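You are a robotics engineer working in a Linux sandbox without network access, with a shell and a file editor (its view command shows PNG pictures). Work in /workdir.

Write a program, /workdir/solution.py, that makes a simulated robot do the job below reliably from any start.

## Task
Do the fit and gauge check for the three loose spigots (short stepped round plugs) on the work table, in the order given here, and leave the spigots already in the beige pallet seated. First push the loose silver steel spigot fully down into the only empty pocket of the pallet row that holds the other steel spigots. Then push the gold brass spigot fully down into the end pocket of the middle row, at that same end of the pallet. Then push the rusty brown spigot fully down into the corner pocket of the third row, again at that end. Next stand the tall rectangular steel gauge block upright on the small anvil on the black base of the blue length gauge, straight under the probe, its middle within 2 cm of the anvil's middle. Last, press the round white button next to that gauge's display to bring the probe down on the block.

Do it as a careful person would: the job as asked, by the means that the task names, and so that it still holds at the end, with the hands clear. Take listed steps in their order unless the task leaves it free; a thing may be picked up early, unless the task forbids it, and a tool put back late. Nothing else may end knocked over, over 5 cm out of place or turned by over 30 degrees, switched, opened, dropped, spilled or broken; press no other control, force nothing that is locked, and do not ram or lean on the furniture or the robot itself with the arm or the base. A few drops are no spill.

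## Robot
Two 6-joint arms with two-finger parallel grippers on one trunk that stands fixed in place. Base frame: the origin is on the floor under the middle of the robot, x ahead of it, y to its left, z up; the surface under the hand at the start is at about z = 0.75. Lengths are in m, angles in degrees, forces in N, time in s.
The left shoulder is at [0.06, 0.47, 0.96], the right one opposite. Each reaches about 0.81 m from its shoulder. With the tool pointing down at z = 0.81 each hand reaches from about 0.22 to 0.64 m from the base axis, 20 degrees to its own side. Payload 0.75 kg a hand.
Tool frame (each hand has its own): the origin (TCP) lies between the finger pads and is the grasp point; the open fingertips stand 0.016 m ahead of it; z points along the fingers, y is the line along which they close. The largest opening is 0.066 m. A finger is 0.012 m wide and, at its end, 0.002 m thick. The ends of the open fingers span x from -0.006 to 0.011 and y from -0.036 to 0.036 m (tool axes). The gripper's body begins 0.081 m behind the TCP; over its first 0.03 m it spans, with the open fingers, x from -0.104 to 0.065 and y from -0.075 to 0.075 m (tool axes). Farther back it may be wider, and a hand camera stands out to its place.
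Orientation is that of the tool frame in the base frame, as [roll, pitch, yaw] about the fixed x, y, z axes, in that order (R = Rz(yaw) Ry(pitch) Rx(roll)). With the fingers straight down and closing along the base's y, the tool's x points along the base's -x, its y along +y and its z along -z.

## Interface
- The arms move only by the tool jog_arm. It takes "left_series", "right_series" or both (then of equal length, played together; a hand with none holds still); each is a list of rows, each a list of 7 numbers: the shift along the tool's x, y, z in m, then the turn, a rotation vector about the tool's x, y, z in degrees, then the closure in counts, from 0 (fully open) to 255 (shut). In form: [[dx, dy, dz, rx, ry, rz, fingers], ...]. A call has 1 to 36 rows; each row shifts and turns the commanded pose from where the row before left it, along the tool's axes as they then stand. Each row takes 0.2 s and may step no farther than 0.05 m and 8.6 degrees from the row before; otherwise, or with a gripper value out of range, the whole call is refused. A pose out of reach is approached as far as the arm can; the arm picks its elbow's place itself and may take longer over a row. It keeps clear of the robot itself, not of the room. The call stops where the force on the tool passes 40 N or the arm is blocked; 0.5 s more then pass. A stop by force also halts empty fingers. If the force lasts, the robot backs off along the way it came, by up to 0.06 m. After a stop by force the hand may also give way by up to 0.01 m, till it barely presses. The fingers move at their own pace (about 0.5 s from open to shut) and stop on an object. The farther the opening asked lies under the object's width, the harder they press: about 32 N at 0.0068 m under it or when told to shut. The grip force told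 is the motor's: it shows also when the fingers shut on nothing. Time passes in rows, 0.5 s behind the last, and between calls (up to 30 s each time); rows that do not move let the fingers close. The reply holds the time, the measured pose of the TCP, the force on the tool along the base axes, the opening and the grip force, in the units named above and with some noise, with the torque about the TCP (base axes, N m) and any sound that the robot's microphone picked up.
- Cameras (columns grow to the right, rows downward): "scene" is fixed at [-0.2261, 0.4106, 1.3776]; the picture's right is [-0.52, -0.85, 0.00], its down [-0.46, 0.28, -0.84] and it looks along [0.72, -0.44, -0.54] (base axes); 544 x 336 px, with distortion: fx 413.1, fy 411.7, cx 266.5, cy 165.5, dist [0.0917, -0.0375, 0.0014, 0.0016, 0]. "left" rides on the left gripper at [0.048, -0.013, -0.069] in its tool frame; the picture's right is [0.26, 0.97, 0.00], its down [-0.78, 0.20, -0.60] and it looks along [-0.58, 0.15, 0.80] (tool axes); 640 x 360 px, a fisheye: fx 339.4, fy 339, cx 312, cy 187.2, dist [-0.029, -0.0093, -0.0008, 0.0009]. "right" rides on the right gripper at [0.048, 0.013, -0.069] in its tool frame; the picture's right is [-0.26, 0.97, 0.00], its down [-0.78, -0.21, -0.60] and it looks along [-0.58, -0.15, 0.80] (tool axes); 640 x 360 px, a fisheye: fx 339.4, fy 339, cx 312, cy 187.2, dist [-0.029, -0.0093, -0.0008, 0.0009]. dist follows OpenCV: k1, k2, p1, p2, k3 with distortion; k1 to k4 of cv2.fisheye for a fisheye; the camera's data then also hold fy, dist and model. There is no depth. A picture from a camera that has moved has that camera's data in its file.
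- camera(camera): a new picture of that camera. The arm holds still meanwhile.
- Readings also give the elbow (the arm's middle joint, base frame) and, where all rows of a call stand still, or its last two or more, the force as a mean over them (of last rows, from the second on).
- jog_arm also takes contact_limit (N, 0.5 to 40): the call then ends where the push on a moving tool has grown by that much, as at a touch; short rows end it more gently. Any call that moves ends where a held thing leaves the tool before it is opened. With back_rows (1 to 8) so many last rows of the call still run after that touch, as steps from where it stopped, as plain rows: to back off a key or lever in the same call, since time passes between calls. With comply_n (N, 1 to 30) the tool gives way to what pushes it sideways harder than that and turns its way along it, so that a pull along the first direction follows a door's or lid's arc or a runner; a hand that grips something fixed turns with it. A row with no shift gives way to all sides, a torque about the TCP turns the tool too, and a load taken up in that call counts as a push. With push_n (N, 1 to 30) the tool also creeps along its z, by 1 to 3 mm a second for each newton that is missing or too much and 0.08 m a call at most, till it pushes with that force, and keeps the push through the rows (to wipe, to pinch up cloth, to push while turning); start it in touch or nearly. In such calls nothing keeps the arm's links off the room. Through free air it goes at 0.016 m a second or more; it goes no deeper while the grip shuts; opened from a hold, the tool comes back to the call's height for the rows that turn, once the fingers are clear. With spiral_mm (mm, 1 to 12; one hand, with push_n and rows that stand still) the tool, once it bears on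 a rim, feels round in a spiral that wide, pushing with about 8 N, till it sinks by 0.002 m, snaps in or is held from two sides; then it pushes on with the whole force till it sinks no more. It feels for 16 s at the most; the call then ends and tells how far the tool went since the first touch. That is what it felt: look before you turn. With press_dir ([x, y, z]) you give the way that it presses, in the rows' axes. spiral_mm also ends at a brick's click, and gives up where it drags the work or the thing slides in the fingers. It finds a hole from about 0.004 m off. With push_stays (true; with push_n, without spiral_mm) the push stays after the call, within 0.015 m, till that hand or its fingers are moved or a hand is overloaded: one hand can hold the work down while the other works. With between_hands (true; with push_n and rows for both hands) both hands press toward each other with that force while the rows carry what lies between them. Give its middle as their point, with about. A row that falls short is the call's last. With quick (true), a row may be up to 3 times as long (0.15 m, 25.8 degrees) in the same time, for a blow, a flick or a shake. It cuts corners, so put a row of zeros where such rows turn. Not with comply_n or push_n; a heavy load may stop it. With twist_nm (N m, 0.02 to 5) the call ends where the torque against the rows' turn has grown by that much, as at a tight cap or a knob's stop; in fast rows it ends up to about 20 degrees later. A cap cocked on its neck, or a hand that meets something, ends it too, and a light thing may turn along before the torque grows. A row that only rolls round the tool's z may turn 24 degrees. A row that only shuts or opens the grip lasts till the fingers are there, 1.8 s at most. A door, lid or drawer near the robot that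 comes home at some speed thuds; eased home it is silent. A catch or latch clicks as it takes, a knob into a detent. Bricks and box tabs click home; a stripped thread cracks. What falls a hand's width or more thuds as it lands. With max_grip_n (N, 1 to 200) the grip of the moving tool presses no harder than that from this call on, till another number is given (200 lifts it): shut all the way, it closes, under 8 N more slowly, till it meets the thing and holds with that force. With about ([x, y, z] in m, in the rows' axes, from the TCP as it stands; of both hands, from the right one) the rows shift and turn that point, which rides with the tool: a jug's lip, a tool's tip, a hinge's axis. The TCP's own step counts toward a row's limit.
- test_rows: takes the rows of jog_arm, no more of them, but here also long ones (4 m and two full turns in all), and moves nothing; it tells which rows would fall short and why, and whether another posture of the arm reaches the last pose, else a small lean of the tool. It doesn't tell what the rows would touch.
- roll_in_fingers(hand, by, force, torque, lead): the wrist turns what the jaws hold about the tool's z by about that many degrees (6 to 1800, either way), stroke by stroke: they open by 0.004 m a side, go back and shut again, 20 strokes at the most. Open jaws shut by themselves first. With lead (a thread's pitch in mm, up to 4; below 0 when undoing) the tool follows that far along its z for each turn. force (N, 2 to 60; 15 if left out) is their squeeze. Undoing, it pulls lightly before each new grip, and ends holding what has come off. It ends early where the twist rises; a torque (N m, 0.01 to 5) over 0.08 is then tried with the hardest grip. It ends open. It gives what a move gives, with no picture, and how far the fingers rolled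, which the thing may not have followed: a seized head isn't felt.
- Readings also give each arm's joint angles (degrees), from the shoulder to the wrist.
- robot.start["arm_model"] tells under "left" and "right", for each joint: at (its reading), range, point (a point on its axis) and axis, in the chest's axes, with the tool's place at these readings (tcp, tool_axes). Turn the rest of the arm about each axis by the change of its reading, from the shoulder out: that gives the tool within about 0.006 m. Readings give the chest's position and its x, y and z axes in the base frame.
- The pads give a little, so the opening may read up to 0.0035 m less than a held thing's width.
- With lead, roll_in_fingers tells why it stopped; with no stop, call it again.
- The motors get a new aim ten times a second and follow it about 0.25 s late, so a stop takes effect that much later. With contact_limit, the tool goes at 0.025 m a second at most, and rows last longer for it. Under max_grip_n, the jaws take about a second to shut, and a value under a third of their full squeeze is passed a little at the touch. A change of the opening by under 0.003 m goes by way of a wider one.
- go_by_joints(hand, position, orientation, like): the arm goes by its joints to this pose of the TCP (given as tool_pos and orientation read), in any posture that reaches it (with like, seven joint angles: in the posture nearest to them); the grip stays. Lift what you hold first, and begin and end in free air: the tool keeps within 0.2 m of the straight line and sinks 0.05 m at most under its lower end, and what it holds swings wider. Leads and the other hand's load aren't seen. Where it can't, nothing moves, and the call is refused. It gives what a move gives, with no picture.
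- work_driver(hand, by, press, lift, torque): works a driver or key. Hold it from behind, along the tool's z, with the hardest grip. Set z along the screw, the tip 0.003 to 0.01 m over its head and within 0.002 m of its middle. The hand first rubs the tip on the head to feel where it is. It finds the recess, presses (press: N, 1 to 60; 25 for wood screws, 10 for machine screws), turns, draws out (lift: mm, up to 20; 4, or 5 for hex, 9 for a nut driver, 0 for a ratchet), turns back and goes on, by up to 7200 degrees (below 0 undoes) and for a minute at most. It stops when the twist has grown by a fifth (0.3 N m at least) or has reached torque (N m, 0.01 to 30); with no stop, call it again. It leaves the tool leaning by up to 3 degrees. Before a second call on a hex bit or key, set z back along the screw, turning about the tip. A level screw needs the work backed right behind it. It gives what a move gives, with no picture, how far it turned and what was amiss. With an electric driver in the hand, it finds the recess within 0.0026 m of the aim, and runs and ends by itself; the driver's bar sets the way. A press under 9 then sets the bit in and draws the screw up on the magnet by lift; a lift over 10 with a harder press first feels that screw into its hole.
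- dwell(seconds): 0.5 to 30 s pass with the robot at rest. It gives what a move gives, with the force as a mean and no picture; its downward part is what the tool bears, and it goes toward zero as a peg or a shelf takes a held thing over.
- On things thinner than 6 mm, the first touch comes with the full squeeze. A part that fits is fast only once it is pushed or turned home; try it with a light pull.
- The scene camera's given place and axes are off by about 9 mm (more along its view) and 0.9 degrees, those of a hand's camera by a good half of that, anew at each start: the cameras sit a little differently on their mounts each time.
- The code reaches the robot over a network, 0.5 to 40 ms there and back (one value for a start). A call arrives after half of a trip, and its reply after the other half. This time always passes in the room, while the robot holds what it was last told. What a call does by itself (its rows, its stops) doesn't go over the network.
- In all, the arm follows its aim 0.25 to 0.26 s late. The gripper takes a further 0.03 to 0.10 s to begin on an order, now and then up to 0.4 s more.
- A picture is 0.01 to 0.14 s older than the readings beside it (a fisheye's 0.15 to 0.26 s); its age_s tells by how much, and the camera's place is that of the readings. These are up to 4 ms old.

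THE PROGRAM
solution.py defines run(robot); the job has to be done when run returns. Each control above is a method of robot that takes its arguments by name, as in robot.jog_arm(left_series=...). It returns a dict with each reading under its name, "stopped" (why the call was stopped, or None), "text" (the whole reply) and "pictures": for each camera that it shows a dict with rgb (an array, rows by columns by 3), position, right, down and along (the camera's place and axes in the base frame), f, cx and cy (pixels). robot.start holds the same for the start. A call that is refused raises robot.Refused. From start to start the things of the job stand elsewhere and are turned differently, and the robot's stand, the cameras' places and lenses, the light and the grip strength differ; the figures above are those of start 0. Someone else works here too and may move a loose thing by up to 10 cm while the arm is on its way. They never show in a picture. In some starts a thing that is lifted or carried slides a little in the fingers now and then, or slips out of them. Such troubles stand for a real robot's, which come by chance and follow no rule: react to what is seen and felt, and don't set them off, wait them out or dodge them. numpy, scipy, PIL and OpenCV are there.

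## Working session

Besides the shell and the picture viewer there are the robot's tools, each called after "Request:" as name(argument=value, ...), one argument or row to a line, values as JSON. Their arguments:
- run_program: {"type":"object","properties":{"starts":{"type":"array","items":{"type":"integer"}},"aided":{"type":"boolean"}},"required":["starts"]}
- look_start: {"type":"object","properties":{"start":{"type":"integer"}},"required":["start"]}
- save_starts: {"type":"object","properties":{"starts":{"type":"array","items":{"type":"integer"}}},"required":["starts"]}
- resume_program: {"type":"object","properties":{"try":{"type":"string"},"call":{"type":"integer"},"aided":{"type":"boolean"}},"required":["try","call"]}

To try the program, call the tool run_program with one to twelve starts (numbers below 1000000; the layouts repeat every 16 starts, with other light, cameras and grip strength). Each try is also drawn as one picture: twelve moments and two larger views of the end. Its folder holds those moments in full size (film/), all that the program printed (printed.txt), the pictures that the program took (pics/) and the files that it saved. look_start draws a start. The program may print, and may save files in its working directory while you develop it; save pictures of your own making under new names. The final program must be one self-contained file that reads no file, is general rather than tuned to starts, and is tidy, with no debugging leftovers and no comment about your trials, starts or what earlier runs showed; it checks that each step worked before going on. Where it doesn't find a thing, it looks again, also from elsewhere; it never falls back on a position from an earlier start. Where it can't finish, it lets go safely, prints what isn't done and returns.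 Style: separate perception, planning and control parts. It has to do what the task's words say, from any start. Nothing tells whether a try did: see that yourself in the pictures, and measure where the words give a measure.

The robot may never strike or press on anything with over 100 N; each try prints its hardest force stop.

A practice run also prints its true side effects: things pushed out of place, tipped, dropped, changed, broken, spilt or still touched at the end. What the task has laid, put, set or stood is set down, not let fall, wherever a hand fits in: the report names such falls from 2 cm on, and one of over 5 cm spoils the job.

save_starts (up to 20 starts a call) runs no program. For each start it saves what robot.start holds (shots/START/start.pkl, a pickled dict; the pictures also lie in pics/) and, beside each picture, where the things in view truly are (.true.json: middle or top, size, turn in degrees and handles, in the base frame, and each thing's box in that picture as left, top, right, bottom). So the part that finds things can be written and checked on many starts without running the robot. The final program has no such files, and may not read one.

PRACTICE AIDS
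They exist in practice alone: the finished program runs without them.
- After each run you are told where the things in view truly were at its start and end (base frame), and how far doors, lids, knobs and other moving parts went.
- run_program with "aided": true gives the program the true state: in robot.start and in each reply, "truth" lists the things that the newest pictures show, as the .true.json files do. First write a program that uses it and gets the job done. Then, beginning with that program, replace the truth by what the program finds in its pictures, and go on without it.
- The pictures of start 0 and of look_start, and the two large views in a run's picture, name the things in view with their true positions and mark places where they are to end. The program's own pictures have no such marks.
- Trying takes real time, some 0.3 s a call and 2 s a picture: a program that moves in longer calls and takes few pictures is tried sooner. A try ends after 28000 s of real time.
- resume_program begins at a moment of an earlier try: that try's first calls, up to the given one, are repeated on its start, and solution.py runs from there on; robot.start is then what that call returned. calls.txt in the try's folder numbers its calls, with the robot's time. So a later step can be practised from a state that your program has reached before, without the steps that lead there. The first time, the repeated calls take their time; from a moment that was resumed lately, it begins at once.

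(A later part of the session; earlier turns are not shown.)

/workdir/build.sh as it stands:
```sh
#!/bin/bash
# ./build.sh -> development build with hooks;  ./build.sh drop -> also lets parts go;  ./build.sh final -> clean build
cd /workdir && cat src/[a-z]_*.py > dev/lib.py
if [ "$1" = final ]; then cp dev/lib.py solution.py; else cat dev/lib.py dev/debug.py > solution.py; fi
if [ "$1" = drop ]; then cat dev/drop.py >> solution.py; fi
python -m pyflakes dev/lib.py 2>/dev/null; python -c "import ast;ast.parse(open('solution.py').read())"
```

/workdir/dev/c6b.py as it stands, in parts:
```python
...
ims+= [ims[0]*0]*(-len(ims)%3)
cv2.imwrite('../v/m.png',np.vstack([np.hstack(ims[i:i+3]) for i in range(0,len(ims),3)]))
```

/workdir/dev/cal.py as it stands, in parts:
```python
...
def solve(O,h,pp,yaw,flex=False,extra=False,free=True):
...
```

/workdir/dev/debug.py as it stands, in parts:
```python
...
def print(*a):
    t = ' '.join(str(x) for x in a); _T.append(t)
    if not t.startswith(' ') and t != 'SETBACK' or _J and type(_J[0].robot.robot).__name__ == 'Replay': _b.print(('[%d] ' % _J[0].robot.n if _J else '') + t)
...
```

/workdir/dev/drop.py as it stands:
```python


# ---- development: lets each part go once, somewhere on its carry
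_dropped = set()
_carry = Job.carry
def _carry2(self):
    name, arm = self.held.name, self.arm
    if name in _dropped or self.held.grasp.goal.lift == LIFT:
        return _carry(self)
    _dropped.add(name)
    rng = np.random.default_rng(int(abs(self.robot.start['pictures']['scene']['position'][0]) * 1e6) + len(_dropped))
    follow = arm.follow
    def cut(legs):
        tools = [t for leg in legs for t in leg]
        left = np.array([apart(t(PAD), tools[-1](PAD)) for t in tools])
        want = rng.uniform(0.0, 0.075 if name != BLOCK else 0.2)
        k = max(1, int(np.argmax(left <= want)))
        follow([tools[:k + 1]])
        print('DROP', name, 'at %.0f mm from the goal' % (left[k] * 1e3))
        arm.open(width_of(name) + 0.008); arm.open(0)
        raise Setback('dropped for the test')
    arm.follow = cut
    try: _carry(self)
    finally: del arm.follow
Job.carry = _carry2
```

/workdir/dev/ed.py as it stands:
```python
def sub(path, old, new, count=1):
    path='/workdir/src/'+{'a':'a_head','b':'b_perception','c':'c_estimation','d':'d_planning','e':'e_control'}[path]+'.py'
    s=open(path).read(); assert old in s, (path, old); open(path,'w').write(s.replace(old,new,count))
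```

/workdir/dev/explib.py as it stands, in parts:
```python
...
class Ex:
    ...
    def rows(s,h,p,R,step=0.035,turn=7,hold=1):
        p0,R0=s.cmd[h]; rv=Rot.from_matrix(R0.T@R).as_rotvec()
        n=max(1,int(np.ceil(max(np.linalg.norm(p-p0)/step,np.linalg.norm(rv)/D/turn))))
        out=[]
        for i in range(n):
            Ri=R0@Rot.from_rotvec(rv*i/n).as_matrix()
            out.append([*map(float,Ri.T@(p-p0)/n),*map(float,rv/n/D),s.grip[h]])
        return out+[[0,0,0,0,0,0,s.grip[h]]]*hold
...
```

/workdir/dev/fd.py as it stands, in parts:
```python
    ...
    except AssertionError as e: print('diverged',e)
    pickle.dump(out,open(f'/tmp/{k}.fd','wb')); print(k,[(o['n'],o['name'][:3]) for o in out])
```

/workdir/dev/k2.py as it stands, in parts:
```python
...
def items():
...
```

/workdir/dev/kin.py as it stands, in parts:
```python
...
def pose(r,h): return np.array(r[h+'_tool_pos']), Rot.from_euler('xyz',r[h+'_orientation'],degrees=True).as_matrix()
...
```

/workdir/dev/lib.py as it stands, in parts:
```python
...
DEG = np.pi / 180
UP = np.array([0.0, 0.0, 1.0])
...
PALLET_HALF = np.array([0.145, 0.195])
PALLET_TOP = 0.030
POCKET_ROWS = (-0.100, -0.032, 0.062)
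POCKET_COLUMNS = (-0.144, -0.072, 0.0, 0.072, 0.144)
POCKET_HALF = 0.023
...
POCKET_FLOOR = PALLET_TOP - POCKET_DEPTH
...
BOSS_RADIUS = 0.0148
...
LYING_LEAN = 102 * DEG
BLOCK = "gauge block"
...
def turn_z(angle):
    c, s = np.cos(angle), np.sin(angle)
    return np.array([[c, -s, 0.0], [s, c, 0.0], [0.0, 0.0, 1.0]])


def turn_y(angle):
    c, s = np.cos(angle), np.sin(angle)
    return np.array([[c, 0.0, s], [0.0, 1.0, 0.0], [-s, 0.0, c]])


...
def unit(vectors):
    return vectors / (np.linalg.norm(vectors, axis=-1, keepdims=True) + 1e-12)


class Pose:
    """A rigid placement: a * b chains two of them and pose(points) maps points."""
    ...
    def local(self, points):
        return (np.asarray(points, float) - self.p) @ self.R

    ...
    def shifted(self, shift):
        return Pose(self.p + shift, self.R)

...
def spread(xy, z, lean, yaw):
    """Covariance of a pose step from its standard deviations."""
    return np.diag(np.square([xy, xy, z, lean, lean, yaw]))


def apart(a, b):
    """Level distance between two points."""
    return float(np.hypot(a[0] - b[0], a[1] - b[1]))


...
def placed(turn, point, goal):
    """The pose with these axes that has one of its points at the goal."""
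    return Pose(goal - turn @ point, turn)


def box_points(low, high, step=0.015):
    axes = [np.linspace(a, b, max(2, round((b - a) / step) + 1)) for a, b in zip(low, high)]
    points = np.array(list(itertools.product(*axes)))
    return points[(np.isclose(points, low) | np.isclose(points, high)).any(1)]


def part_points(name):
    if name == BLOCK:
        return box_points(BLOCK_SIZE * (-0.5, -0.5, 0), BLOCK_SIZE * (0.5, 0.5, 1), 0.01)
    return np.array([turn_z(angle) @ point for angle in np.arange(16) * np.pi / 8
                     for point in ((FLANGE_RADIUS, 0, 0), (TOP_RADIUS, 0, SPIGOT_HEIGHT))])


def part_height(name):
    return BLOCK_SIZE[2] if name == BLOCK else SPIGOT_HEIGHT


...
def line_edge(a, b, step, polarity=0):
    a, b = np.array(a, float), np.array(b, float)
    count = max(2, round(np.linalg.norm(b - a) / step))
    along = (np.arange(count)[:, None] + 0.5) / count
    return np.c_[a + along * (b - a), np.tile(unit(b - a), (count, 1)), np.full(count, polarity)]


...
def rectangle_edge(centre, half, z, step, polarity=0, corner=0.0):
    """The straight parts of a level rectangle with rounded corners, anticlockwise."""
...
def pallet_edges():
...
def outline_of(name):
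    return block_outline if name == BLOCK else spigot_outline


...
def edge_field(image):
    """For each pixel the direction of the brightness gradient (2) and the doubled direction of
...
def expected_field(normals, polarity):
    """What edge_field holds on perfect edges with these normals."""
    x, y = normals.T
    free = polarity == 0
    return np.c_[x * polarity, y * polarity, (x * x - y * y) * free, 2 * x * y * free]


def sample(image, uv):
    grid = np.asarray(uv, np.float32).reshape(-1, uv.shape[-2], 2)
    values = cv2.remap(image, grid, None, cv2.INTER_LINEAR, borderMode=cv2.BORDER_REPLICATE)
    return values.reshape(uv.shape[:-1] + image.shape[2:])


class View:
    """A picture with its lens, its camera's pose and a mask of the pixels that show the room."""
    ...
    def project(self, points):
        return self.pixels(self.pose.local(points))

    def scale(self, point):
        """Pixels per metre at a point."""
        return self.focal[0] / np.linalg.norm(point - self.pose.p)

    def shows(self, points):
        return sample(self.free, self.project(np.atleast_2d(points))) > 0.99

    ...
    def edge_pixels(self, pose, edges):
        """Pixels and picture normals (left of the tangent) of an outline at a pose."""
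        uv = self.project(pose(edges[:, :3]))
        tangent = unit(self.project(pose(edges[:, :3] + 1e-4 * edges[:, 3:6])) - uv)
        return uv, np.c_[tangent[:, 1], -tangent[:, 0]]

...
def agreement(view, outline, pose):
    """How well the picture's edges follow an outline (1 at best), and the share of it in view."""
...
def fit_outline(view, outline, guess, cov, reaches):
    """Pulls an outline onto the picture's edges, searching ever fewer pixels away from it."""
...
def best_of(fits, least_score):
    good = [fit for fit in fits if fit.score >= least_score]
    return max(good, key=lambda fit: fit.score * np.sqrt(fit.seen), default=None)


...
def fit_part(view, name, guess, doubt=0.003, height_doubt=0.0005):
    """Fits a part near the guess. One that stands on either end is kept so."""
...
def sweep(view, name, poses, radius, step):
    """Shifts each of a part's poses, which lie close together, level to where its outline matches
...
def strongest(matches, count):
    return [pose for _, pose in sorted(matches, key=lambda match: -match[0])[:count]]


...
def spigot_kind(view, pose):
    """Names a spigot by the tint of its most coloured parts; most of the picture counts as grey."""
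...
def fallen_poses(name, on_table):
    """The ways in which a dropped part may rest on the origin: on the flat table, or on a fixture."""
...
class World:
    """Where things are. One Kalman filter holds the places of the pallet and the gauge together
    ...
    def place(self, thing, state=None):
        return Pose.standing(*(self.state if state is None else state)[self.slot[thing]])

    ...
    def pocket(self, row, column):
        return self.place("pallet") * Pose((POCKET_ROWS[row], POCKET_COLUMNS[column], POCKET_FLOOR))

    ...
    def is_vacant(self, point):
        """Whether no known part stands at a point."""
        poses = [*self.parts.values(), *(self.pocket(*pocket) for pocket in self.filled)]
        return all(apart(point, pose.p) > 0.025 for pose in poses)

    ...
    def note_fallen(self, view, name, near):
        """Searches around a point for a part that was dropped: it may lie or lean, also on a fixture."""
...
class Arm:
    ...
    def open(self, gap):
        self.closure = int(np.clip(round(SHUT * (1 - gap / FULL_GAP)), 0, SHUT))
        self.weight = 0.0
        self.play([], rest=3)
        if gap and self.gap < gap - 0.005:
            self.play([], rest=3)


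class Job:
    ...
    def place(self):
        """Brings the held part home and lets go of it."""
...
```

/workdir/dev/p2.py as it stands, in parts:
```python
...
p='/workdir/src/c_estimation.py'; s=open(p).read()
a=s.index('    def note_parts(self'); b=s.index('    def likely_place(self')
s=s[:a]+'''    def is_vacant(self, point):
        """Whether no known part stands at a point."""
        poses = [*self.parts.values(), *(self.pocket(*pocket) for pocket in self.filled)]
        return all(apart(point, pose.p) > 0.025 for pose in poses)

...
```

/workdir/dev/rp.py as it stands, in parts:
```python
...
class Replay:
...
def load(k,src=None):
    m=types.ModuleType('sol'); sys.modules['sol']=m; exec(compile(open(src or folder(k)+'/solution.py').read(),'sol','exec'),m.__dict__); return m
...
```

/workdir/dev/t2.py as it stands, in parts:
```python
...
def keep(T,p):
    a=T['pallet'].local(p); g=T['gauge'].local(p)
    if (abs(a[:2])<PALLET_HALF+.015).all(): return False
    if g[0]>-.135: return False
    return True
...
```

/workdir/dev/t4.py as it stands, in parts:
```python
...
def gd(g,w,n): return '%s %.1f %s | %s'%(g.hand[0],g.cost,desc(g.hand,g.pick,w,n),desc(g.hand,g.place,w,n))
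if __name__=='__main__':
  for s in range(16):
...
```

```bash
cat /tmp/a.txt /tmp/b.txt | cut -c1-900; nproc; uptime
```

```text
013_start10 [(70, 'ste'), (73, 'ste'), (76, 'ste'), (80, 'ste'), (83, 'ste'), (87, 'ste'), (90, 'ste'), (93, 'ste'), (96, 'ste'), (98, 'ste'), (102, 'ste'), (104, 'ste'), (107, 'ste'), (111, 'ste'), (115, 'ste'), (118, 'ste'), (121, 'ste'), (125, 'ste'), (128, 'ste'), (131, 'ste'), (134, 'ste'), (137, 'ste'), (141, 'ste'), (144, 'ste'), (147, 'ste'), (150, 'ste'), (154, 'ste'), (157, 'ste'), (160, 'ste'), (163, 'ste'), (168, 'ste'), (171, 'ste'), (174, 'ste'), (177, 'ste'), (181, 'ste'), (184, 'ste'), (187, 'ste'), (191, 'ste'), (194, 'ste'), (197, 'ste'), (201, 'ste'), (204, 'ste'), (207, 'ste'), (210, 'ste')]
013_start28 [(64, 'ste'), (67, 'ste'), (70, 'ste'), (73, 'ste'), (77, 'ste'), (80, 'ste'), (83, 'ste'), (87, 'ste'), (90, 'ste'), (94, 'ste'), (97, 'ste'), (99, 'ste'), (104, 'ste'), (107, 'ste'), (110, 'ste'), (113, 'ste'), (116, 'ste'), (119, 'ste'), (122, 'ste'), (125, 'ste'), (130, 'ste'), (133, 'ste'), (136, 'ste'), (140, 'ste'), (143, 'ste'), (146, 'ste'), (150, 'ste'), (153, 'ste'), (157, 'ste'), (160, 'ste'), (163, 'ste')]
011_start8 [(139, 'gau'), (142, 'gau'), (146, 'gau'), (150, 'gau'), (154, 'gau'), (158, 'gau'), (162, 'gau'), (166, 'gau'), (170, 'gau'), (174, 'gau'), (178, 'gau'), (182, 'gau')]
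012_start0 []
013_start19 [(69, 'ste'), (72, 'ste'), (75, 'ste'), (78, 'ste'), (81, 'ste'), (85, 'ste'), (88, 'ste'), (91, 'ste'), (95, 'ste'), (98, 'ste'), (101, 'ste'), (105, 'ste'), (108, 'ste'), (111, 'ste'), (116, 'ste'), (119, 'ste'), (122, 'ste'), (125, 'ste'), (129, 'ste'), (132, 'ste'), (135, 'ste'), (138, 'ste'), (142, 'ste'), (145, 'ste'), (148, 'ste'), (154, 'ste'), (157, 'ste'), (160, 'ste'), (164, 'ste'), (167, 'ste'), (170, 'ste'), (173, 'ste'), (177, 'ste'), (180, 'ste'), (183, 'ste')]
012_start2 [(64, 'ste'), (67, 'ste'), (71, 'ste'), (75, 'ste'), (79, 'ste'), (82, 'ste'), (86, 'ste'), (90, 'ste'), (93, 'ste'), (98, 'ste'), (105, 'ste'), (110, 'ste'), (115, 'ste'), (125, 'ste'), (128, 'ste'), (131, 'ste'), (135, 'ste'), (138, 'ste'), (142, 'ste'), (146, 'ste'), (149, 'ste'), (153, 'ste')]
012_start10 [(170, 'rus'), (173, 'rus'), (177, 'rus'), (181, 'rus'), (185, 'rus'), (189, 'rus'), (193, 'rus'), (197, 'rus'), (201, 'rus'), (205, 'rus'), (209, 'rus'), (213, 'rus')]
012_start13 []
2
 18:51:32 up  6:29,  0 users,  load average: 1.00, 1.39, 1.25
```

```bash
cd /workdir/dev && cat > fe.py <<'E'
import pickle, numpy as np, cv2, sys, time
import lib as L
from rp import Replay
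np.set_printoptions(precision=3,suppress=True,linewidth=200)
RUNS=['013_start10','013_start28','013_start19','011_start8','012_start2','012_start10']
def view_of(o):
    v=L.View.__new__(L.View); v.__dict__.update(o['view']); v.pose=L.Pose(*o['view']['pose']); v.rgb=v.rgb.astype(np.float32); v.free=v.free.copy(); v.field=L.edge_field(v.rgb); return v
_st={}
def world_of(k,o):
    if k not in _st: _st[k]=Replay(k).start
    w=L.World(_st[k]); w.state=o['state']; w.filled=o['filled']; w.parts={a:L.Pose(*b) for a,b in o['parts'].items() if a!=o['name']}; w.found={'pallet','gauge'}; return w
def data(k): return pickle.load(open(f'/tmp/{k}.fd','rb'))
def middle(n,p): return p(L.part_height(n)/2*L.UP)
if __name__=='__main__':
    ims=[]; best={}
    for k in RUNS:
        D=data(k); rows=[]
        for o in D:
            v=view_of(o); c=np.array(o['truth']['centre']); n=o['name']
            if not v.shows(c+L.box_points((-.02,-.02,-.01),(.02,.02,.01),1)).all() or np.linalg.norm(c-v.pose.p)>.3: continue
            turns=[L.turn_z(y*L.DEG)@L.turn_y(o['truth']['tilt']*L.DEG)@L.turn_z(s) for y in range(0,360,10) for s in ((0,np.pi/2) if n==L.BLOCK else (0,))]
            m=L.sweep(v,n,[L.placed(t,L.part_height(n)/2*L.UP,c) for t in turns],.009,.0015)
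            f=L.best_of([L.fit_part(v,n,p,.003,.003) for p in L.strongest(m,3)],-1)
            rows.append((o['n'],round(f.score,2),np.round((middle(n,f.pose)-c)*1e3).astype(int).tolist(),round(np.degrees(np.arctan2(f.pose.R[1,2],f.pose.R[0,2]))),round(f.pose.lean/L.DEG)))
            if len(rows)<=5:
                uv=v.project(c).astype(int); im=cv2.resize(np.clip(v.rgb,0,255).astype(np.uint8)[:,:,::-1],None,fx=2,fy=2)
                for q in v.project(f.pose(L.outline_of(n)(f.pose.local(v.pose.p))[:,:3])): cv2.circle(im,tuple((2*q+.5).astype(int)),1,(0,0,255),-1)
                im=cv2.copyMakeBorder(im,200,200,200,200,0); ims.append(im[2*uv[1]+80:2*uv[1]+320,2*uv[0]+80:2*uv[0]+320])
        while len(ims)%5: ims.append(ims[0]*0)
        print(k,D[0]['truth']['centre'],D[0]['truth']['tilt'],rows[:9])
    cv2.imwrite('../v/m.png',np.vstack([np.hstack(ims[i:i+5]) for i in range(0,len(ims),5)]))
E
python fe.py
```

```text
013_start10 [0.311, -0.214, 0.768] 103 [(70, 0.48, [5, 3, -5], -109, 101), (90, 0.41, [8, -7, 4], 162, 97), (118, 0.32, [6, 3, -4], -110, 104)]
013_start28 [0.268, -0.157, 0.791] 76 [(64, 0.53, [-5, -3, 1], 134, 75), (67, 0.54, [-5, -3, 1], 135, 76), (73, 0.59, [-5, -3, 0], 133, 76), (77, 0.46, [-5, -3, 0], 134, 75), (104, 0.45, [-5, -3, 0], 135, 75)]
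013_start19 [0.299, -0.208, 0.768] 103 [(69, 0.42, [6, 2, 1], -70, 106)]
011_start8 [0.529, -0.135, 0.767] 90 [(139, 0.74, [4, 3, 2], 33, 90)]
012_start2 [0.356, -0.124, 0.765] 180 [(79, 0.61, [2, 0, 1], -158, 180), (90, 0.61, [3, 0, 0], -31, 180), (93, 0.89, [3, 0, -1], -129, 180), (105, 0.53, [4, -1, -1], -45, 180), (135, 0.49, [2, 0, 2], -73, 180), (146, 0.62, [3, 0, 0], 18, 180), (149, 0.92, [4, 0, -2], 60, 180), (153, 0.87, [3, 0, -1], -89, 180)]
012_start10 [0.424, -0.255, 0.768] 103 [(173, 0.68, [6, 2, 0], 88, 105), (177, 0.7, [8, 2, -2], 88, 106), (181, 0.69, [8, 2, -2], 88, 106), (185, 0.7, [8, 2, -2], 89, 106), (189, 0.69, [7, 2, -1], 89, 105), (193, 0.67, [7, 2, -1], 86, 105), (197, 0.67, [7, 2, 0], 90, 105), (205, 0.69, [7, 2, -1], 88, 105), (209, 0.7, [8, 2, -2], 89, 105)]
```

View /workdir/v/m.png

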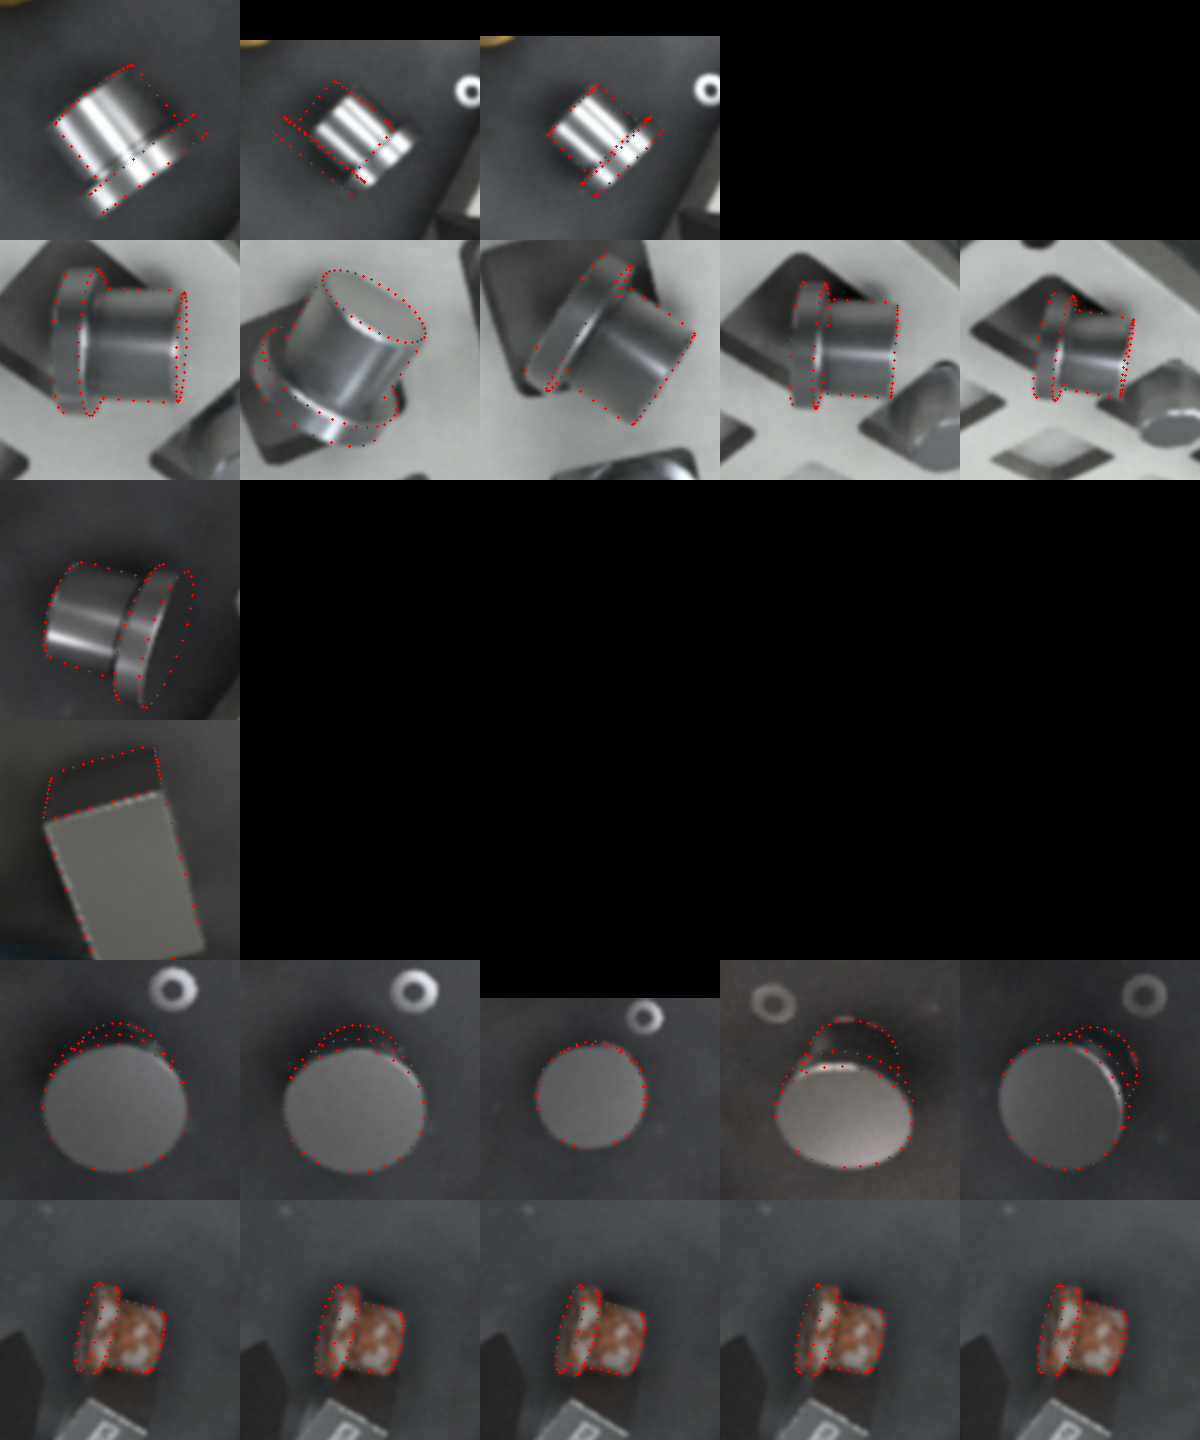

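```bash
cd /workdir/dev && cat > ff.py <<'E'
from fe import *
import itertools
def lines():
    e=[]
    for z in (0,L.PALLET_TOP): e.append(L.rectangle_edge((0,0),L.PALLET_HALF,z,.002))
    for p in itertools.product(L.POCKET_ROWS,L.POCKET_COLUMNS):
        for z in (L.POCKET_FLOOR,L.PALLET_TOP): e.append(L.rectangle_edge(p,(L.POCKET_HALF,)*2,z,.002))
    return np.vstack(e)[:,:3]
LINES=lines()
SHEEN=np.vstack([L.line_edge(L.turn_z(a)[:,0]*L.BOSS_RADIUS+.01*L.UP,L.turn_z(a)[:,0]*L.BOSS_RADIUS+.027*L.UP,.004) for a in np.arange(24)*np.pi/12])
def sheen(eye): return SHEEN[L.unit(SHEEN[:,:2])@L.unit(eye)[:2]>.35]
def weakest(v,n,pose):
    e=L.outline_of(n)(pose.local(v.pose.p)); uv,no=v.edge_pixels(pose,e); sh=L.sample(v.free,uv)>.99
    m=(L.sample(v.field,uv)*L.expected_field(no,e[:,6])).sum(1)*sh
    return np.linalg.eigvals(np.linalg.solve(no.T@no,(no.T*m)@no)).real.min()
def cands(k,o,mask):
    v=view_of(o); w=world_of(k,o); n=o['name']; c=np.array(o['truth']['centre'])
    if mask:
        fr=v.field.copy(); m=np.ones(v.free.shape,np.uint8)
        for q in v.project(w.place('pallet')(LINES)): cv2.circle(m,tuple(np.clip(q,-50,900).astype(int)),3,0,-1)
        for p in w.filled: cv2.fillConvexPoly(m,cv2.convexHull(np.clip(v.project(w.pocket(*p)(L.part_points('s'))),-500,1500).astype(np.int32)),0)
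        v.field=v.field*m[...,None]
    near=v.pose(.22*L.unit(np.array([0,-.2,1.]))); d=L.unit(near-v.pose.p); near=v.pose.p+d*(L.TABLE_Z-v.pose.p[2])/d[2]
    if L.apart(near,c)<.16: near=(near+c)/2
    got=[]
    def lf(view,name,spots,is_vacant):
        poses,matches={f:L.fallen_poses(name,f) for f in (False,True)},[]
        for spot in spots:
            if view.shows(spot).all():
                found=L.sweep(view,name,[p.shifted(spot) for p in poses[spot[2]<=L.TABLE_Z]],.02,.0025)
                matches+=sorted((m for m in found if is_vacant(m[1].p)),key=lambda m:-m[0])[:6]
        for rank,g in enumerate(L.strongest(matches,40)):
            f=L.fit_part(view,name,L.fit_part(view,name,g,.003,.006).pose,.002,.003)
            if f.seen>.7 and abs(f.pose.lean-g.lean)<12*L.DEG and abs(f.pose.p[2]-g.p[2])<.012 and (name==L.BLOCK or L.spigot_kind(view,f.pose)==name):
                sh=L.agreement(view,sheen,f.pose)[0] if len(sheen(f.pose.local(view.pose.p))) else 0
                ok=np.linalg.norm(middle(name,f.pose)-c)<.013 and abs(f.pose.lean/L.DEG-o['truth']['tilt'])<12
                got.append((ok,rank,f.score,weakest(view,name,f.pose),sh,f.seen,*middle(name,f.pose),f.pose.lean/L.DEG,*f.pose.R[:2,2]))
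    L.locate_fallen=lf; w.note_fallen(v,n,near); return np.array(got).reshape(-1,12)
if __name__=='__main__':
    sel={'013_start10':[70,73,87,90,118,131,144,157,171,181],'013_start28':[64,67,73,77,104,94,130],'013_start19':[69,72,85,95,116,129],'011_start8':[139,142,150],'012_start2':[64,67,79,90,105,135],'012_start10':[170,173,177]}
    out={}
    for k in sys.argv[2:]:
        for o in data(k):
            if o['n'] in sel[k]:
                g=out[k,o['n']]=cands(k,o,int(sys.argv[1])); t=g[g[:,0]>0]; f=g[g[:,0]==0]
                show=lambda a: a[a[:,2].argmax(),1:] if len(a) else None
                print(k,o['n'],'TRUE',None if show(t) is None else np.round(show(t)[:5],2),'FALSE',None if show(f) is None else np.round(show(f)[:9],2))
    pickle.dump(out,open(f'/tmp/ff{sys.argv[1]}_{sys.argv[2]}.pkl','wb'))
E
(python ff.py 1 013_start10 013_start28 > /tmp/a.txt 2>&1 & python ff.py 1 013_start19 011_start8 012_start2 012_start10 > /tmp/b.txt 2>&1; wait); cat /tmp/a.txt /tmp/b.txt | tr -s ' '
```

```text
013_start10 70 TRUE [1. 0.54 0.43 0.71 1. ] FALSE [18. 0.37 -0. 0.02 0.79 0.25 -0.13 0.76 95.48]
013_start10 73 TRUE None FALSE [ 2. 0.34 -0.07 -0.09 1. 0.5 -0.11 0.79 102.38]
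013_start10 87 TRUE None FALSE [27. 0.59 -0.01 0. 1. 0.6 -0.11 0.8 38.32]
013_start10 90 TRUE [ 4. 0.33 0.32 -0.69 1. ] FALSE [ 0. 0.45 0.44 0.05 1. 0.49 -0.25 0.77 104.58]
013_start10 118 TRUE [4. 0.4 0.36 0.64 1. ] FALSE [ 3. 0.35 0.24 -0.54 1. 0.32 -0.21 0.77 100.5 ]
013_start10 131 TRUE None FALSE [15. 0.51 -0.04 -0.35 1. 0.54 -0.27 0.8 40.58]
013_start10 144 TRUE None FALSE [ 34. 0.49 0.01 -0.1 1. 0.56 -0.19 0.8 103.46]
013_start10 157 TRUE None FALSE [ 6. 0.53 0.17 -0.14 0.71 0.55 -0.15 0.79 28.09]
013_start10 171 TRUE None FALSE [ 8. 0.44 0.01 -0.2 1. 0.57 -0.16 0.79 107.86]
013_start10 181 TRUE None FALSE [ 0. 0.27 0.09 -0.1 1. 0.51 -0.15 0.8 26.52]
013_start28 64 TRUE None FALSE [ 2. 0.46 0.05 -0. 1. 0.19 -0.15 0.79 99.9 ]
013_start28 67 TRUE None FALSE [11. 0.59 -0.05 -0.17 0.85 0.19 -0.22 0.8 98.35]
013_start28 73 TRUE None FALSE [22. 0.52 0.27 -0.06 0.71 0.2 -0.19 0.79 13.82]
013_start28 77 TRUE None FALSE [ 3. 0.4 -0.14 -0.21 0.85 0.19 -0.2 0.77 101.83]
013_start28 94 TRUE None FALSE [ 5. 0.32 -0.02 -0.1 1. 0.48 -0.17 0.79 102.23]
013_start28 104 TRUE None FALSE [ 0. 0.4 -0.3 -0.13 1. 0.21 -0.26 0.77 108.42]
013_start28 130 TRUE None FALSE [ 0. 0.5 0.13 -0.01 1. 0.55 -0.21 0.78 97.79]
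013_start19 69 TRUE [4. 0.39 0.25 0.5 1. ] FALSE [35. 0.31 0.17 -0.01 0.72 0.26 -0.14 0.8 98.01]
013_start19 72 TRUE [2. 0.47 0.42 0.44 0.9 ] FALSE [ 23. 0.41 -0.02 -0.01 0.84 0.19 -0.24 0.77 104.59]
013_start19 85 TRUE None FALSE [ 1. 0.23 0.13 -0.04 1. 0.49 -0.13 0.79 100.7 ]
013_start19 95 TRUE None FALSE [ 9. 0.54 -0.07 -0.07 1. 0.52 -0.28 0.77 113.01]
013_start19 116 TRUE None FALSE [ 2. 0.37 0.21 -0.27 1. 0.57 -0.1 0.79 99.29]
013_start19 129 TRUE None FALSE [ 0. 0.26 0.08 -0.09 1. 0.51 -0.15 0.8 26.4 ]
011_start8 139 TRUE [0. 0.76 0.71 0.02 1. ] FALSE [ 6. 0.44 0.37 0.01 1. 0.55 -0.13 0.76 93.74]
011_start8 142 TRUE [3. 0.64 0.54 0.16 1. ] FALSE [ 6. 0.39 0.07 -0.08 1. 0.56 -0.03 0.8 18.51]
011_start8 150 TRUE [0. 0.65 0.56 0.18 1. ] FALSE [ 2. 0.42 0.33 0.2 1. 0.54 -0.13 0.76 86.72]
012_start2 64 TRUE [ 0. 0.58 0.47 -0.36 1. ] FALSE [ 4. 0.44 0.2 -0.08 0.72 0.28 0.01 0.77 99.97]
012_start2 67 TRUE [ 0. 0.65 0.55 -0.2 1. ] FALSE [ 2. 0.44 0.42 0. 1. 0.25 -0.11 0.76 0.07]
012_start2 79 TRUE [ 0. 0.61 0.52 -0.38 1. ] FALSE [28. 0.41 0.06 0. 1. 0.3 -0.12 0.78 90.02]
012_start2 90 TRUE [ 0. 0.61 0.54 -0.37 1. ] FALSE [39. 0.5 0.01 -0.16 0.8 0.29 -0.1 0.78 90.32]
012_start2 105 TRUE [ 0. 0.49 0.45 -0.04 1. ] FALSE [ 1. 0.39 0.37 -0.03 1. 0.37 -0.14 0.77 98.31]
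012_start2 135 TRUE [ 2. 0.52 0.47 -0.2 1. ] FALSE [ 4. 0.48 0.45 -0.13 1. 0.37 -0.13 0.77 105.93]
012_start10 170 TRUE [3. 0.67 0.58 0.02 0.92] FALSE [ 18. 0.31 0.19 0. 0.77 0.44 -0.25 0.76 104.4 ]
012_start10 173 TRUE [0. 0.66 0.62 0.1 1. ] FALSE [ 2. 0.59 0.53 0.06 1. 0.44 -0.25 0.76 101.84]
012_start10 177 TRUE [0. 0.69 0.66 0.07 1. ] FALSE [ 9. 0.41 0.28 -0.37 1. 0.43 -0.25 0.77 0.07]
```

```bash
cd /workdir && rm -rf src_v3 && cp -r src src_v3 && cd dev && python - <<'E'
from ed import sub
sub('a','''def grip_height(name):''','''def middle_of(name, pose):
    return pose(part_height(name) / 2 * UP)


def grip_height(name):''')
sub('b','''def block_outline(eye):''','''def sheen_outline(eye):
    """The streaks of light that run along the side of a shiny spigot."""
    feet = [turn_z(np.arctan2(eye[1], eye[0]) + angle * DEG)[:, 0] * BOSS_RADIUS for angle in range(-60, 61, 15)]
    return np.vstack([line_edge(foot + 0.01 * UP, foot + 0.027 * UP, 0.004) for foot in feet])


def block_outline(eye):''')
sub('b','''def agreement(view, outline, pose):
    """How well the picture's edges follow an outline (1 at best), and the share of it in view."""
    edges = outline(pose.local(view.pose.p))
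    uv, normals = view.edge_pixels(pose, edges)
    shown = sample(view.free, uv) > 0.99
    match = (sample(view.field, uv) * expected_field(normals, edges[:, 6])).sum(1)
    return float(match[shown].sum() / max(shown.sum(), 12)), float(shown.mean())
''','''def edge_matches(view, outline, pose):
    """For each point of an outline how well the picture's edges follow it (1 at best, 0 if it is
    hidden), its normal in the picture, and whether it is in view."""
    edges = outline(pose.local(view.pose.p))
    uv, normals = view.edge_pixels(pose, edges)
    shown = sample(view.free, uv) > 0.99
    return (sample(view.field, uv) * expected_field(normals, edges[:, 6])).sum(1) * shown, normals, shown


def agreement(view, outline, pose):
    """The mean match of an outline, and the share of it in view."""
    matches, _, shown = edge_matches(view, outline, pose)
    return float(matches.sum() / max(shown.sum(), 12)), float(shown.mean())


def weakest(matches, normals):
    """The mean match in the direction in which it is least, which a straight edge alone can't raise."""
    x, y = np.linalg.solve(np.linalg.cholesky(normals.T @ normals + 0.1 * np.eye(2)), normals.T)
    return (matches @ (x * x + y * y) - np.hypot(matches @ (x * x - y * y), matches @ (2 * x * y))) / 2
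''')
sub('b','''def fit_part(view, name, guess, doubt=0.003, height_doubt=0.0005):
    """Fits a part near the guess. One that stands on either end is kept so."""
    reaches = np.clip(view.scale(guess.p) * doubt * np.array([1, 0.7, 0.5, 0.3, 0.2]), 1.5, 20)
    if np.sin(guess.lean) < 0.03:
        cov = spread(doubt, height_doubt, 0.003, 0.1 if name == BLOCK else 0.001)
    else:
        cov = spread(2 * doubt, 2 * doubt, 0.15, 0.1 if name == BLOCK else 0.001)
    return fit_outline(view, outline_of(name), guess, cov, reaches)
''','''def strict_score(view, name, pose):
    """A score for a part in any pose that the straight edges of other things don't reach."""
    matches, normals, shown = edge_matches(view, outline_of(name), pose)
    sheen = agreement(view, sheen_outline, pose)[0] if name != BLOCK and np.sin(pose.lean) > 0.8 else 0
    return weakest(matches[shown], normals[shown]) + 0.4 * max(sheen, 0)


def fit_part(view, name, guess, doubt=0.003, height_doubt=0.0005):
    """Fits a part near the guess. One that stands on either end is kept so."""
    reaches = np.clip(view.scale(guess.p) * doubt * np.array([1, 0.7, 0.5, 0.3, 0.2]), 1.5, 20)
    twist_doubt = 0.1 if name == BLOCK else 0.001
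    if np.sin(guess.lean) < 0.03:
        return fit_outline(view, outline_of(name), guess, spread(doubt, height_doubt, 0.003, twist_doubt), reaches)
    fit = fit_outline(view, outline_of(name), guess, spread(2 * doubt, 2 * doubt, 0.15, twist_doubt), reaches)
    return fit._replace(score=strict_score(view, name, fit.pose))
''')
sub('b','''    centre, steps = poses[0](part_height(name) / 2 * UP), np.arange''','''    centre, steps = middle_of(name, poses[0]), np.arange''')
sub('b','''        samples = sample(field, uv + offsets[:, None]).reshape(len(shifts), -1)
        scores = samples @ expected_field(normals, edges[:, 6]).ravel() / len(edges)
''','''        samples = sample(field, uv + offsets[:, None])
        scores = weakest(np.einsum("sek,ek->se", samples, expected_field(normals, edges[:, 6])), normals)
''')
sub('b','''        leans = [(0, 1), (LYING_LEAN, 30)] + ([(np.pi, 1)] if on_table else [(15 * DEG, 8), (30 * DEG, 12)])
        turns = [turn_z(2 * np.pi * k / count) @ turn_y(lean) for lean, count in leans for k in range(count)]
''','''        leans = [0, LYING_LEAN, np.pi] + [lean * DEG for lean in (15, 30, 45, 60, 75, 88) if not on_table]
        turns = [turn_z(yaw) @ turn_y(lean) for lean in leans
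                 for yaw in np.linspace(0, 2 * np.pi, 1 + int(30 * np.sin(lean)), endpoint=False)]
''')
sub('b','''            matches += sorted((match for match in found if is_vacant(match[1].p)), key=lambda match: -match[0])[:6]
''','''            found = [match for match in found if is_vacant(middle_of(name, match[1]))]
            matches += sorted(found, key=lambda match: -match[0])[:8]
''')
sub('b','''            fits.append(fit)
    return best_of(fits, 0.5)''','''            fits.append(fit._replace(score=strict_score(view, name, fit.pose)))
    return best_of(fits, 0.4)''')
sub('c','''        poses = [*self.parts.values(), *(self.pocket(*pocket) for pocket in self.filled)]
        return all(apart(point, pose.p) > 0.025 for pose in poses)''','''        taken = [middle_of(*part) for part in self.parts.items()] + [self.pocket(*pocket).p for pocket in self.filled]
        return all(apart(point, other) > 0.027 for other in taken)''')
E
cd .. && ./build.sh && cd dev && cat > fg.py <<'E'
from fe import *
sel={'013_start10':[70,73,87,90,118,131,144,157,171,181],'013_start28':[64,67,73,77,104,94,130],'013_start19':[69,72,85,95,116,129],'011_start8':[139,142,150],'012_start2':[64,67,79,90,105,135],'012_start10':[170,173,177]}
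bo=L.best_of; keep=[]
def b(f,s):
    if s==.4: keep[:]=f
    return bo(f,s)
L.best_of=b
for k in sys.argv[1:]:
    for o in data(k):
        if o['n'] not in sel[k]: continue
        v=view_of(o); w=world_of(k,o); n=o['name']; c=np.array(o['truth']['centre'])
        d=v.pose.R@L.unit(np.array([0,-.2,1.])); near=v.pose.p+d*(L.TABLE_Z-v.pose.p[2])/d[2]
        if L.apart(near,c)<.16: near=(near+c)/2
        t=time.time(); w.note_fallen(v,n,near); t=time.time()-t
        ok=lambda f: np.linalg.norm(middle(n,f.pose)-c)<.013 and abs(f.pose.lean/L.DEG-o['truth']['tilt'])<12
        T=max([f for f in keep if ok(f)],key=lambda f:f.score,default=None); F=max([f for f in keep if not ok(f)],key=lambda f:f.score,default=None)
        print(k[4:],o['n'],'TRUE',T and '%.2f'%T.score,'FALSE',F and ('%.2f'%F.score,int(np.linalg.norm(middle(n,F.pose)-c)*1e3),round(F.pose.lean/L.DEG)),'%.0fs'%t)
E
(python fg.py 013_start10 013_start28 > /tmp/a.txt 2>&1 & python fg.py 013_start19 011_start8 012_start2 012_start10 > /tmp/b.txt 2>&1; wait); cat /tmp/a.txt /tmp/b.txt | tr -s ' '
```

```text
start10 70 TRUE 0.72 FALSE ('0.58', 88, 90) 9s
start10 73 TRUE None FALSE ('0.50', 104, 180) 8s
start10 87 TRUE None FALSE ('0.43', 238, 56) 9s
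start10 90 TRUE 0.57 FALSE ('0.44', 179, 105) 6s
start10 118 TRUE 0.60 FALSE ('0.41', 183, 59) 6s
start10 131 TRUE None FALSE ('0.40', 194, 44) 6s
start10 144 TRUE None FALSE ('0.45', 259, 58) 7s
start10 157 TRUE None FALSE ('0.48', 250, 52) 9s
start10 171 TRUE None FALSE ('0.39', 259, 59) 9s
start10 181 TRUE None FALSE ('0.53', 163, 53) 6s
start28 64 TRUE 0.65 FALSE ('0.53', 8, 92) 9s
start28 67 TRUE 0.62 FALSE ('0.40', 21, 76) 10s
start28 73 TRUE 0.55 FALSE ('0.54', 66, 180) 15s
start28 77 TRUE 0.60 FALSE ('0.60', 10, 106) 11s
start28 94 TRUE None FALSE ('0.45', 71, 29) 10s
start28 104 TRUE 0.64 FALSE ('0.58', 9, 101) 13s
start28 130 TRUE None FALSE ('0.49', 169, 58) 12s
start19 69 TRUE 0.48 FALSE ('0.36', 75, 93) 7s
start19 72 TRUE 0.53 FALSE ('0.46', 95, 32) 8s
start19 85 TRUE None FALSE ('0.51', 100, 92) 10s
start19 95 TRUE None FALSE ('0.42', 211, 56) 9s
start19 116 TRUE None FALSE ('0.46', 176, 27) 10s
start19 129 TRUE None FALSE ('0.40', 105, 28) 6s
start8 139 TRUE 0.71 FALSE ('0.37', 21, 94) 13s
start8 142 TRUE 0.54 FALSE ('0.25', 9, 0) 13s
start8 150 TRUE 0.56 FALSE ('0.33', 17, 87) 13s
start2 64 TRUE 0.67 FALSE ('0.60', 115, 87) 7s
start2 67 TRUE 0.55 FALSE ('0.35', 130, 59) 7s
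start2 79 TRUE 0.52 FALSE ('0.42', 137, 102) 6s
start2 90 TRUE 0.54 FALSE ('0.47', 15, 113) 6s
start2 105 TRUE 0.45 FALSE ('0.44', 138, 55) 5s
start2 135 TRUE 0.47 FALSE ('0.39', 18, 103) 7s
start10 170 TRUE 0.64 FALSE ('0.27', 9, 180) 7s
start10 173 TRUE 0.66 FALSE ('0.56', 17, 102) 8s
start10 177 TRUE 0.68 FALSE ('0.22', 2, 180) 9s
```

```bash
cd /workdir/dev && python - <<'E'
from ed import sub
sub('b','''PALLET_EDGES = pallet_edges()
''','''PALLET_EDGES = pallet_edges()
PALLET_CREASES = np.vstack([rectangle_edge((0, 0), PALLET_HALF, z, 0.001) for z in (0, PALLET_TOP)]
                           + [rectangle_edge(pocket, (POCKET_HALF,) * 2, z, 0.001) for z in (POCKET_FLOOR, PALLET_TOP)
                              for pocket in itertools.product(POCKET_ROWS, POCKET_COLUMNS)])[:, :3]
''')
sub('b','''    def edge_pixels(self, pose, edges):''','''    def mute(self, points):
        """Wipes out the edges at these points, so that they count for no outline."""
        for pixel in np.round(self.project(points)).astype(int).tolist():
            cv2.circle(self.field, pixel, 3, 0, -1)

    def edge_pixels(self, pose, edges):''')
sub('c','''        standing = self.parts.pop(name, None)
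''','''        standing = self.parts.pop(name, None)
        view.mute(self.place("pallet")(PALLET_CREASES))
''')
E
cd .. && ./build.sh && cd dev && sed -i "s/round(F.pose.lean\/L.DEG)),/round(F.pose.lean\/L.DEG),np.round(w.place('pallet').local(middle(n,F.pose)),2).tolist()),/" fg.py
(python fg.py 013_start10 013_start28 > /tmp/a.txt 2>&1 & python fg.py 013_start19 011_start8 012_start2 012_start10 > /tmp/b.txt 2>&1; wait); cat /tmp/a.txt /tmp/b.txt | tr -s ' '
```

```text
start10 70 TRUE 0.72 FALSE ('0.33', 79, 92, [-0.14, -0.2, 0.04]) 10s
start10 73 TRUE None FALSE ('0.21', 104, 29, [-0.04, -0.15, 0.05]) 10s
start10 87 TRUE None FALSE ('0.43', 238, 56, [0.14, -0.33, 0.05]) 11s
start10 90 TRUE 0.57 FALSE ('0.44', 179, 105, [0.1, -0.28, 0.02]) 7s
start10 118 TRUE 0.60 FALSE ('0.22', 84, 76, [-0.1, -0.17, 0.05]) 7s
start10 131 TRUE None FALSE ('0.37', 254, 77, [0.17, -0.21, 0.05]) 7s
start10 144 TRUE None FALSE ('0.46', 268, 82, [0.18, -0.18, 0.05]) 9s
start10 157 TRUE None FALSE ('0.48', 250, 52, [0.16, -0.18, 0.04]) 9s
start10 171 TRUE None FALSE ('0.39', 259, 59, [0.17, -0.17, 0.06]) 10s
start10 181 TRUE None FALSE ('0.21', 105, 29, [-0.03, -0.16, 0.04]) 7s
start28 64 TRUE None FALSE ('0.38', 8, 92, [-0.11, -0.13, 0.04]) 13s
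start28 67 TRUE 0.40 FALSE ('0.24', 67, 92, [-0.16, -0.17, 0.04]) 10s
start28 73 TRUE 0.42 FALSE ('0.40', 72, 180, [-0.17, -0.17, 0.04]) 11s
start28 77 TRUE 0.44 FALSE ('0.41', 10, 106, [-0.12, -0.13, 0.04]) 14s
start28 94 TRUE None FALSE ('0.26', 110, 81, [-0.09, -0.02, 0.03]) 10s
start28 104 TRUE 0.22 FALSE ('0.24', 6, 105, [-0.11, -0.13, 0.04]) 14s
start28 130 TRUE None FALSE ('0.40', 284, 85, [0.17, -0.21, 0.05]) 11s
start19 69 TRUE 0.48 FALSE ('0.33', 109, 87, [-0.16, -0.16, 0.05]) 9s
start19 72 TRUE 0.53 FALSE ('0.34', 28, 91, [-0.1, -0.23, 0.04]) 13s
start19 85 TRUE None FALSE ('0.23', 189, 90, [0.09, -0.22, 0.05]) 7s
start19 95 TRUE None FALSE ('0.33', 244, 47, [0.15, -0.26, 0.06]) 11s
start19 116 TRUE None FALSE ('0.35', 272, 56, [0.16, -0.14, 0.05]) 10s
start19 129 TRUE None FALSE ('0.31', 101, 61, [-0.03, -0.17, 0.06]) 7s
start8 139 TRUE 0.71 FALSE ('0.37', 21, 94, [0.11, -0.26, 0.01]) 14s
start8 142 TRUE 0.54 FALSE ('0.25', 41, 89, [0.12, -0.31, 0.02]) 14s
start8 150 TRUE 0.56 FALSE ('0.33', 17, 87, [0.11, -0.27, 0.01]) 16s
start2 64 TRUE 0.67 FALSE ('0.40', 143, 77, [-0.16, -0.16, 0.05]) 6s
start2 67 TRUE 0.55 FALSE ('0.34', 107, 0, [-0.19, -0.26, 0.02]) 6s
start2 79 TRUE 0.52 FALSE ('0.42', 137, 102, [-0.17, -0.17, 0.02]) 5s
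start2 90 TRUE 0.54 FALSE ('0.47', 15, 113, [-0.07, -0.27, 0.02]) 7s
start2 105 TRUE 0.45 FALSE ('0.37', 19, 98, [-0.07, -0.29, 0.02]) 6s
start2 135 TRUE 0.47 FALSE ('0.39', 18, 103, [-0.06, -0.28, 0.02]) 6s
start10 170 TRUE 0.64 FALSE ('0.28', 15, 104, [0.05, -0.29, 0.01]) 6s
start10 173 TRUE 0.66 FALSE ('0.56', 17, 102, [0.05, -0.28, 0.01]) 8s
start10 177 TRUE 0.68 FALSE ('0.35', 16, 110, [0.05, -0.29, 0.01]) 7s
```

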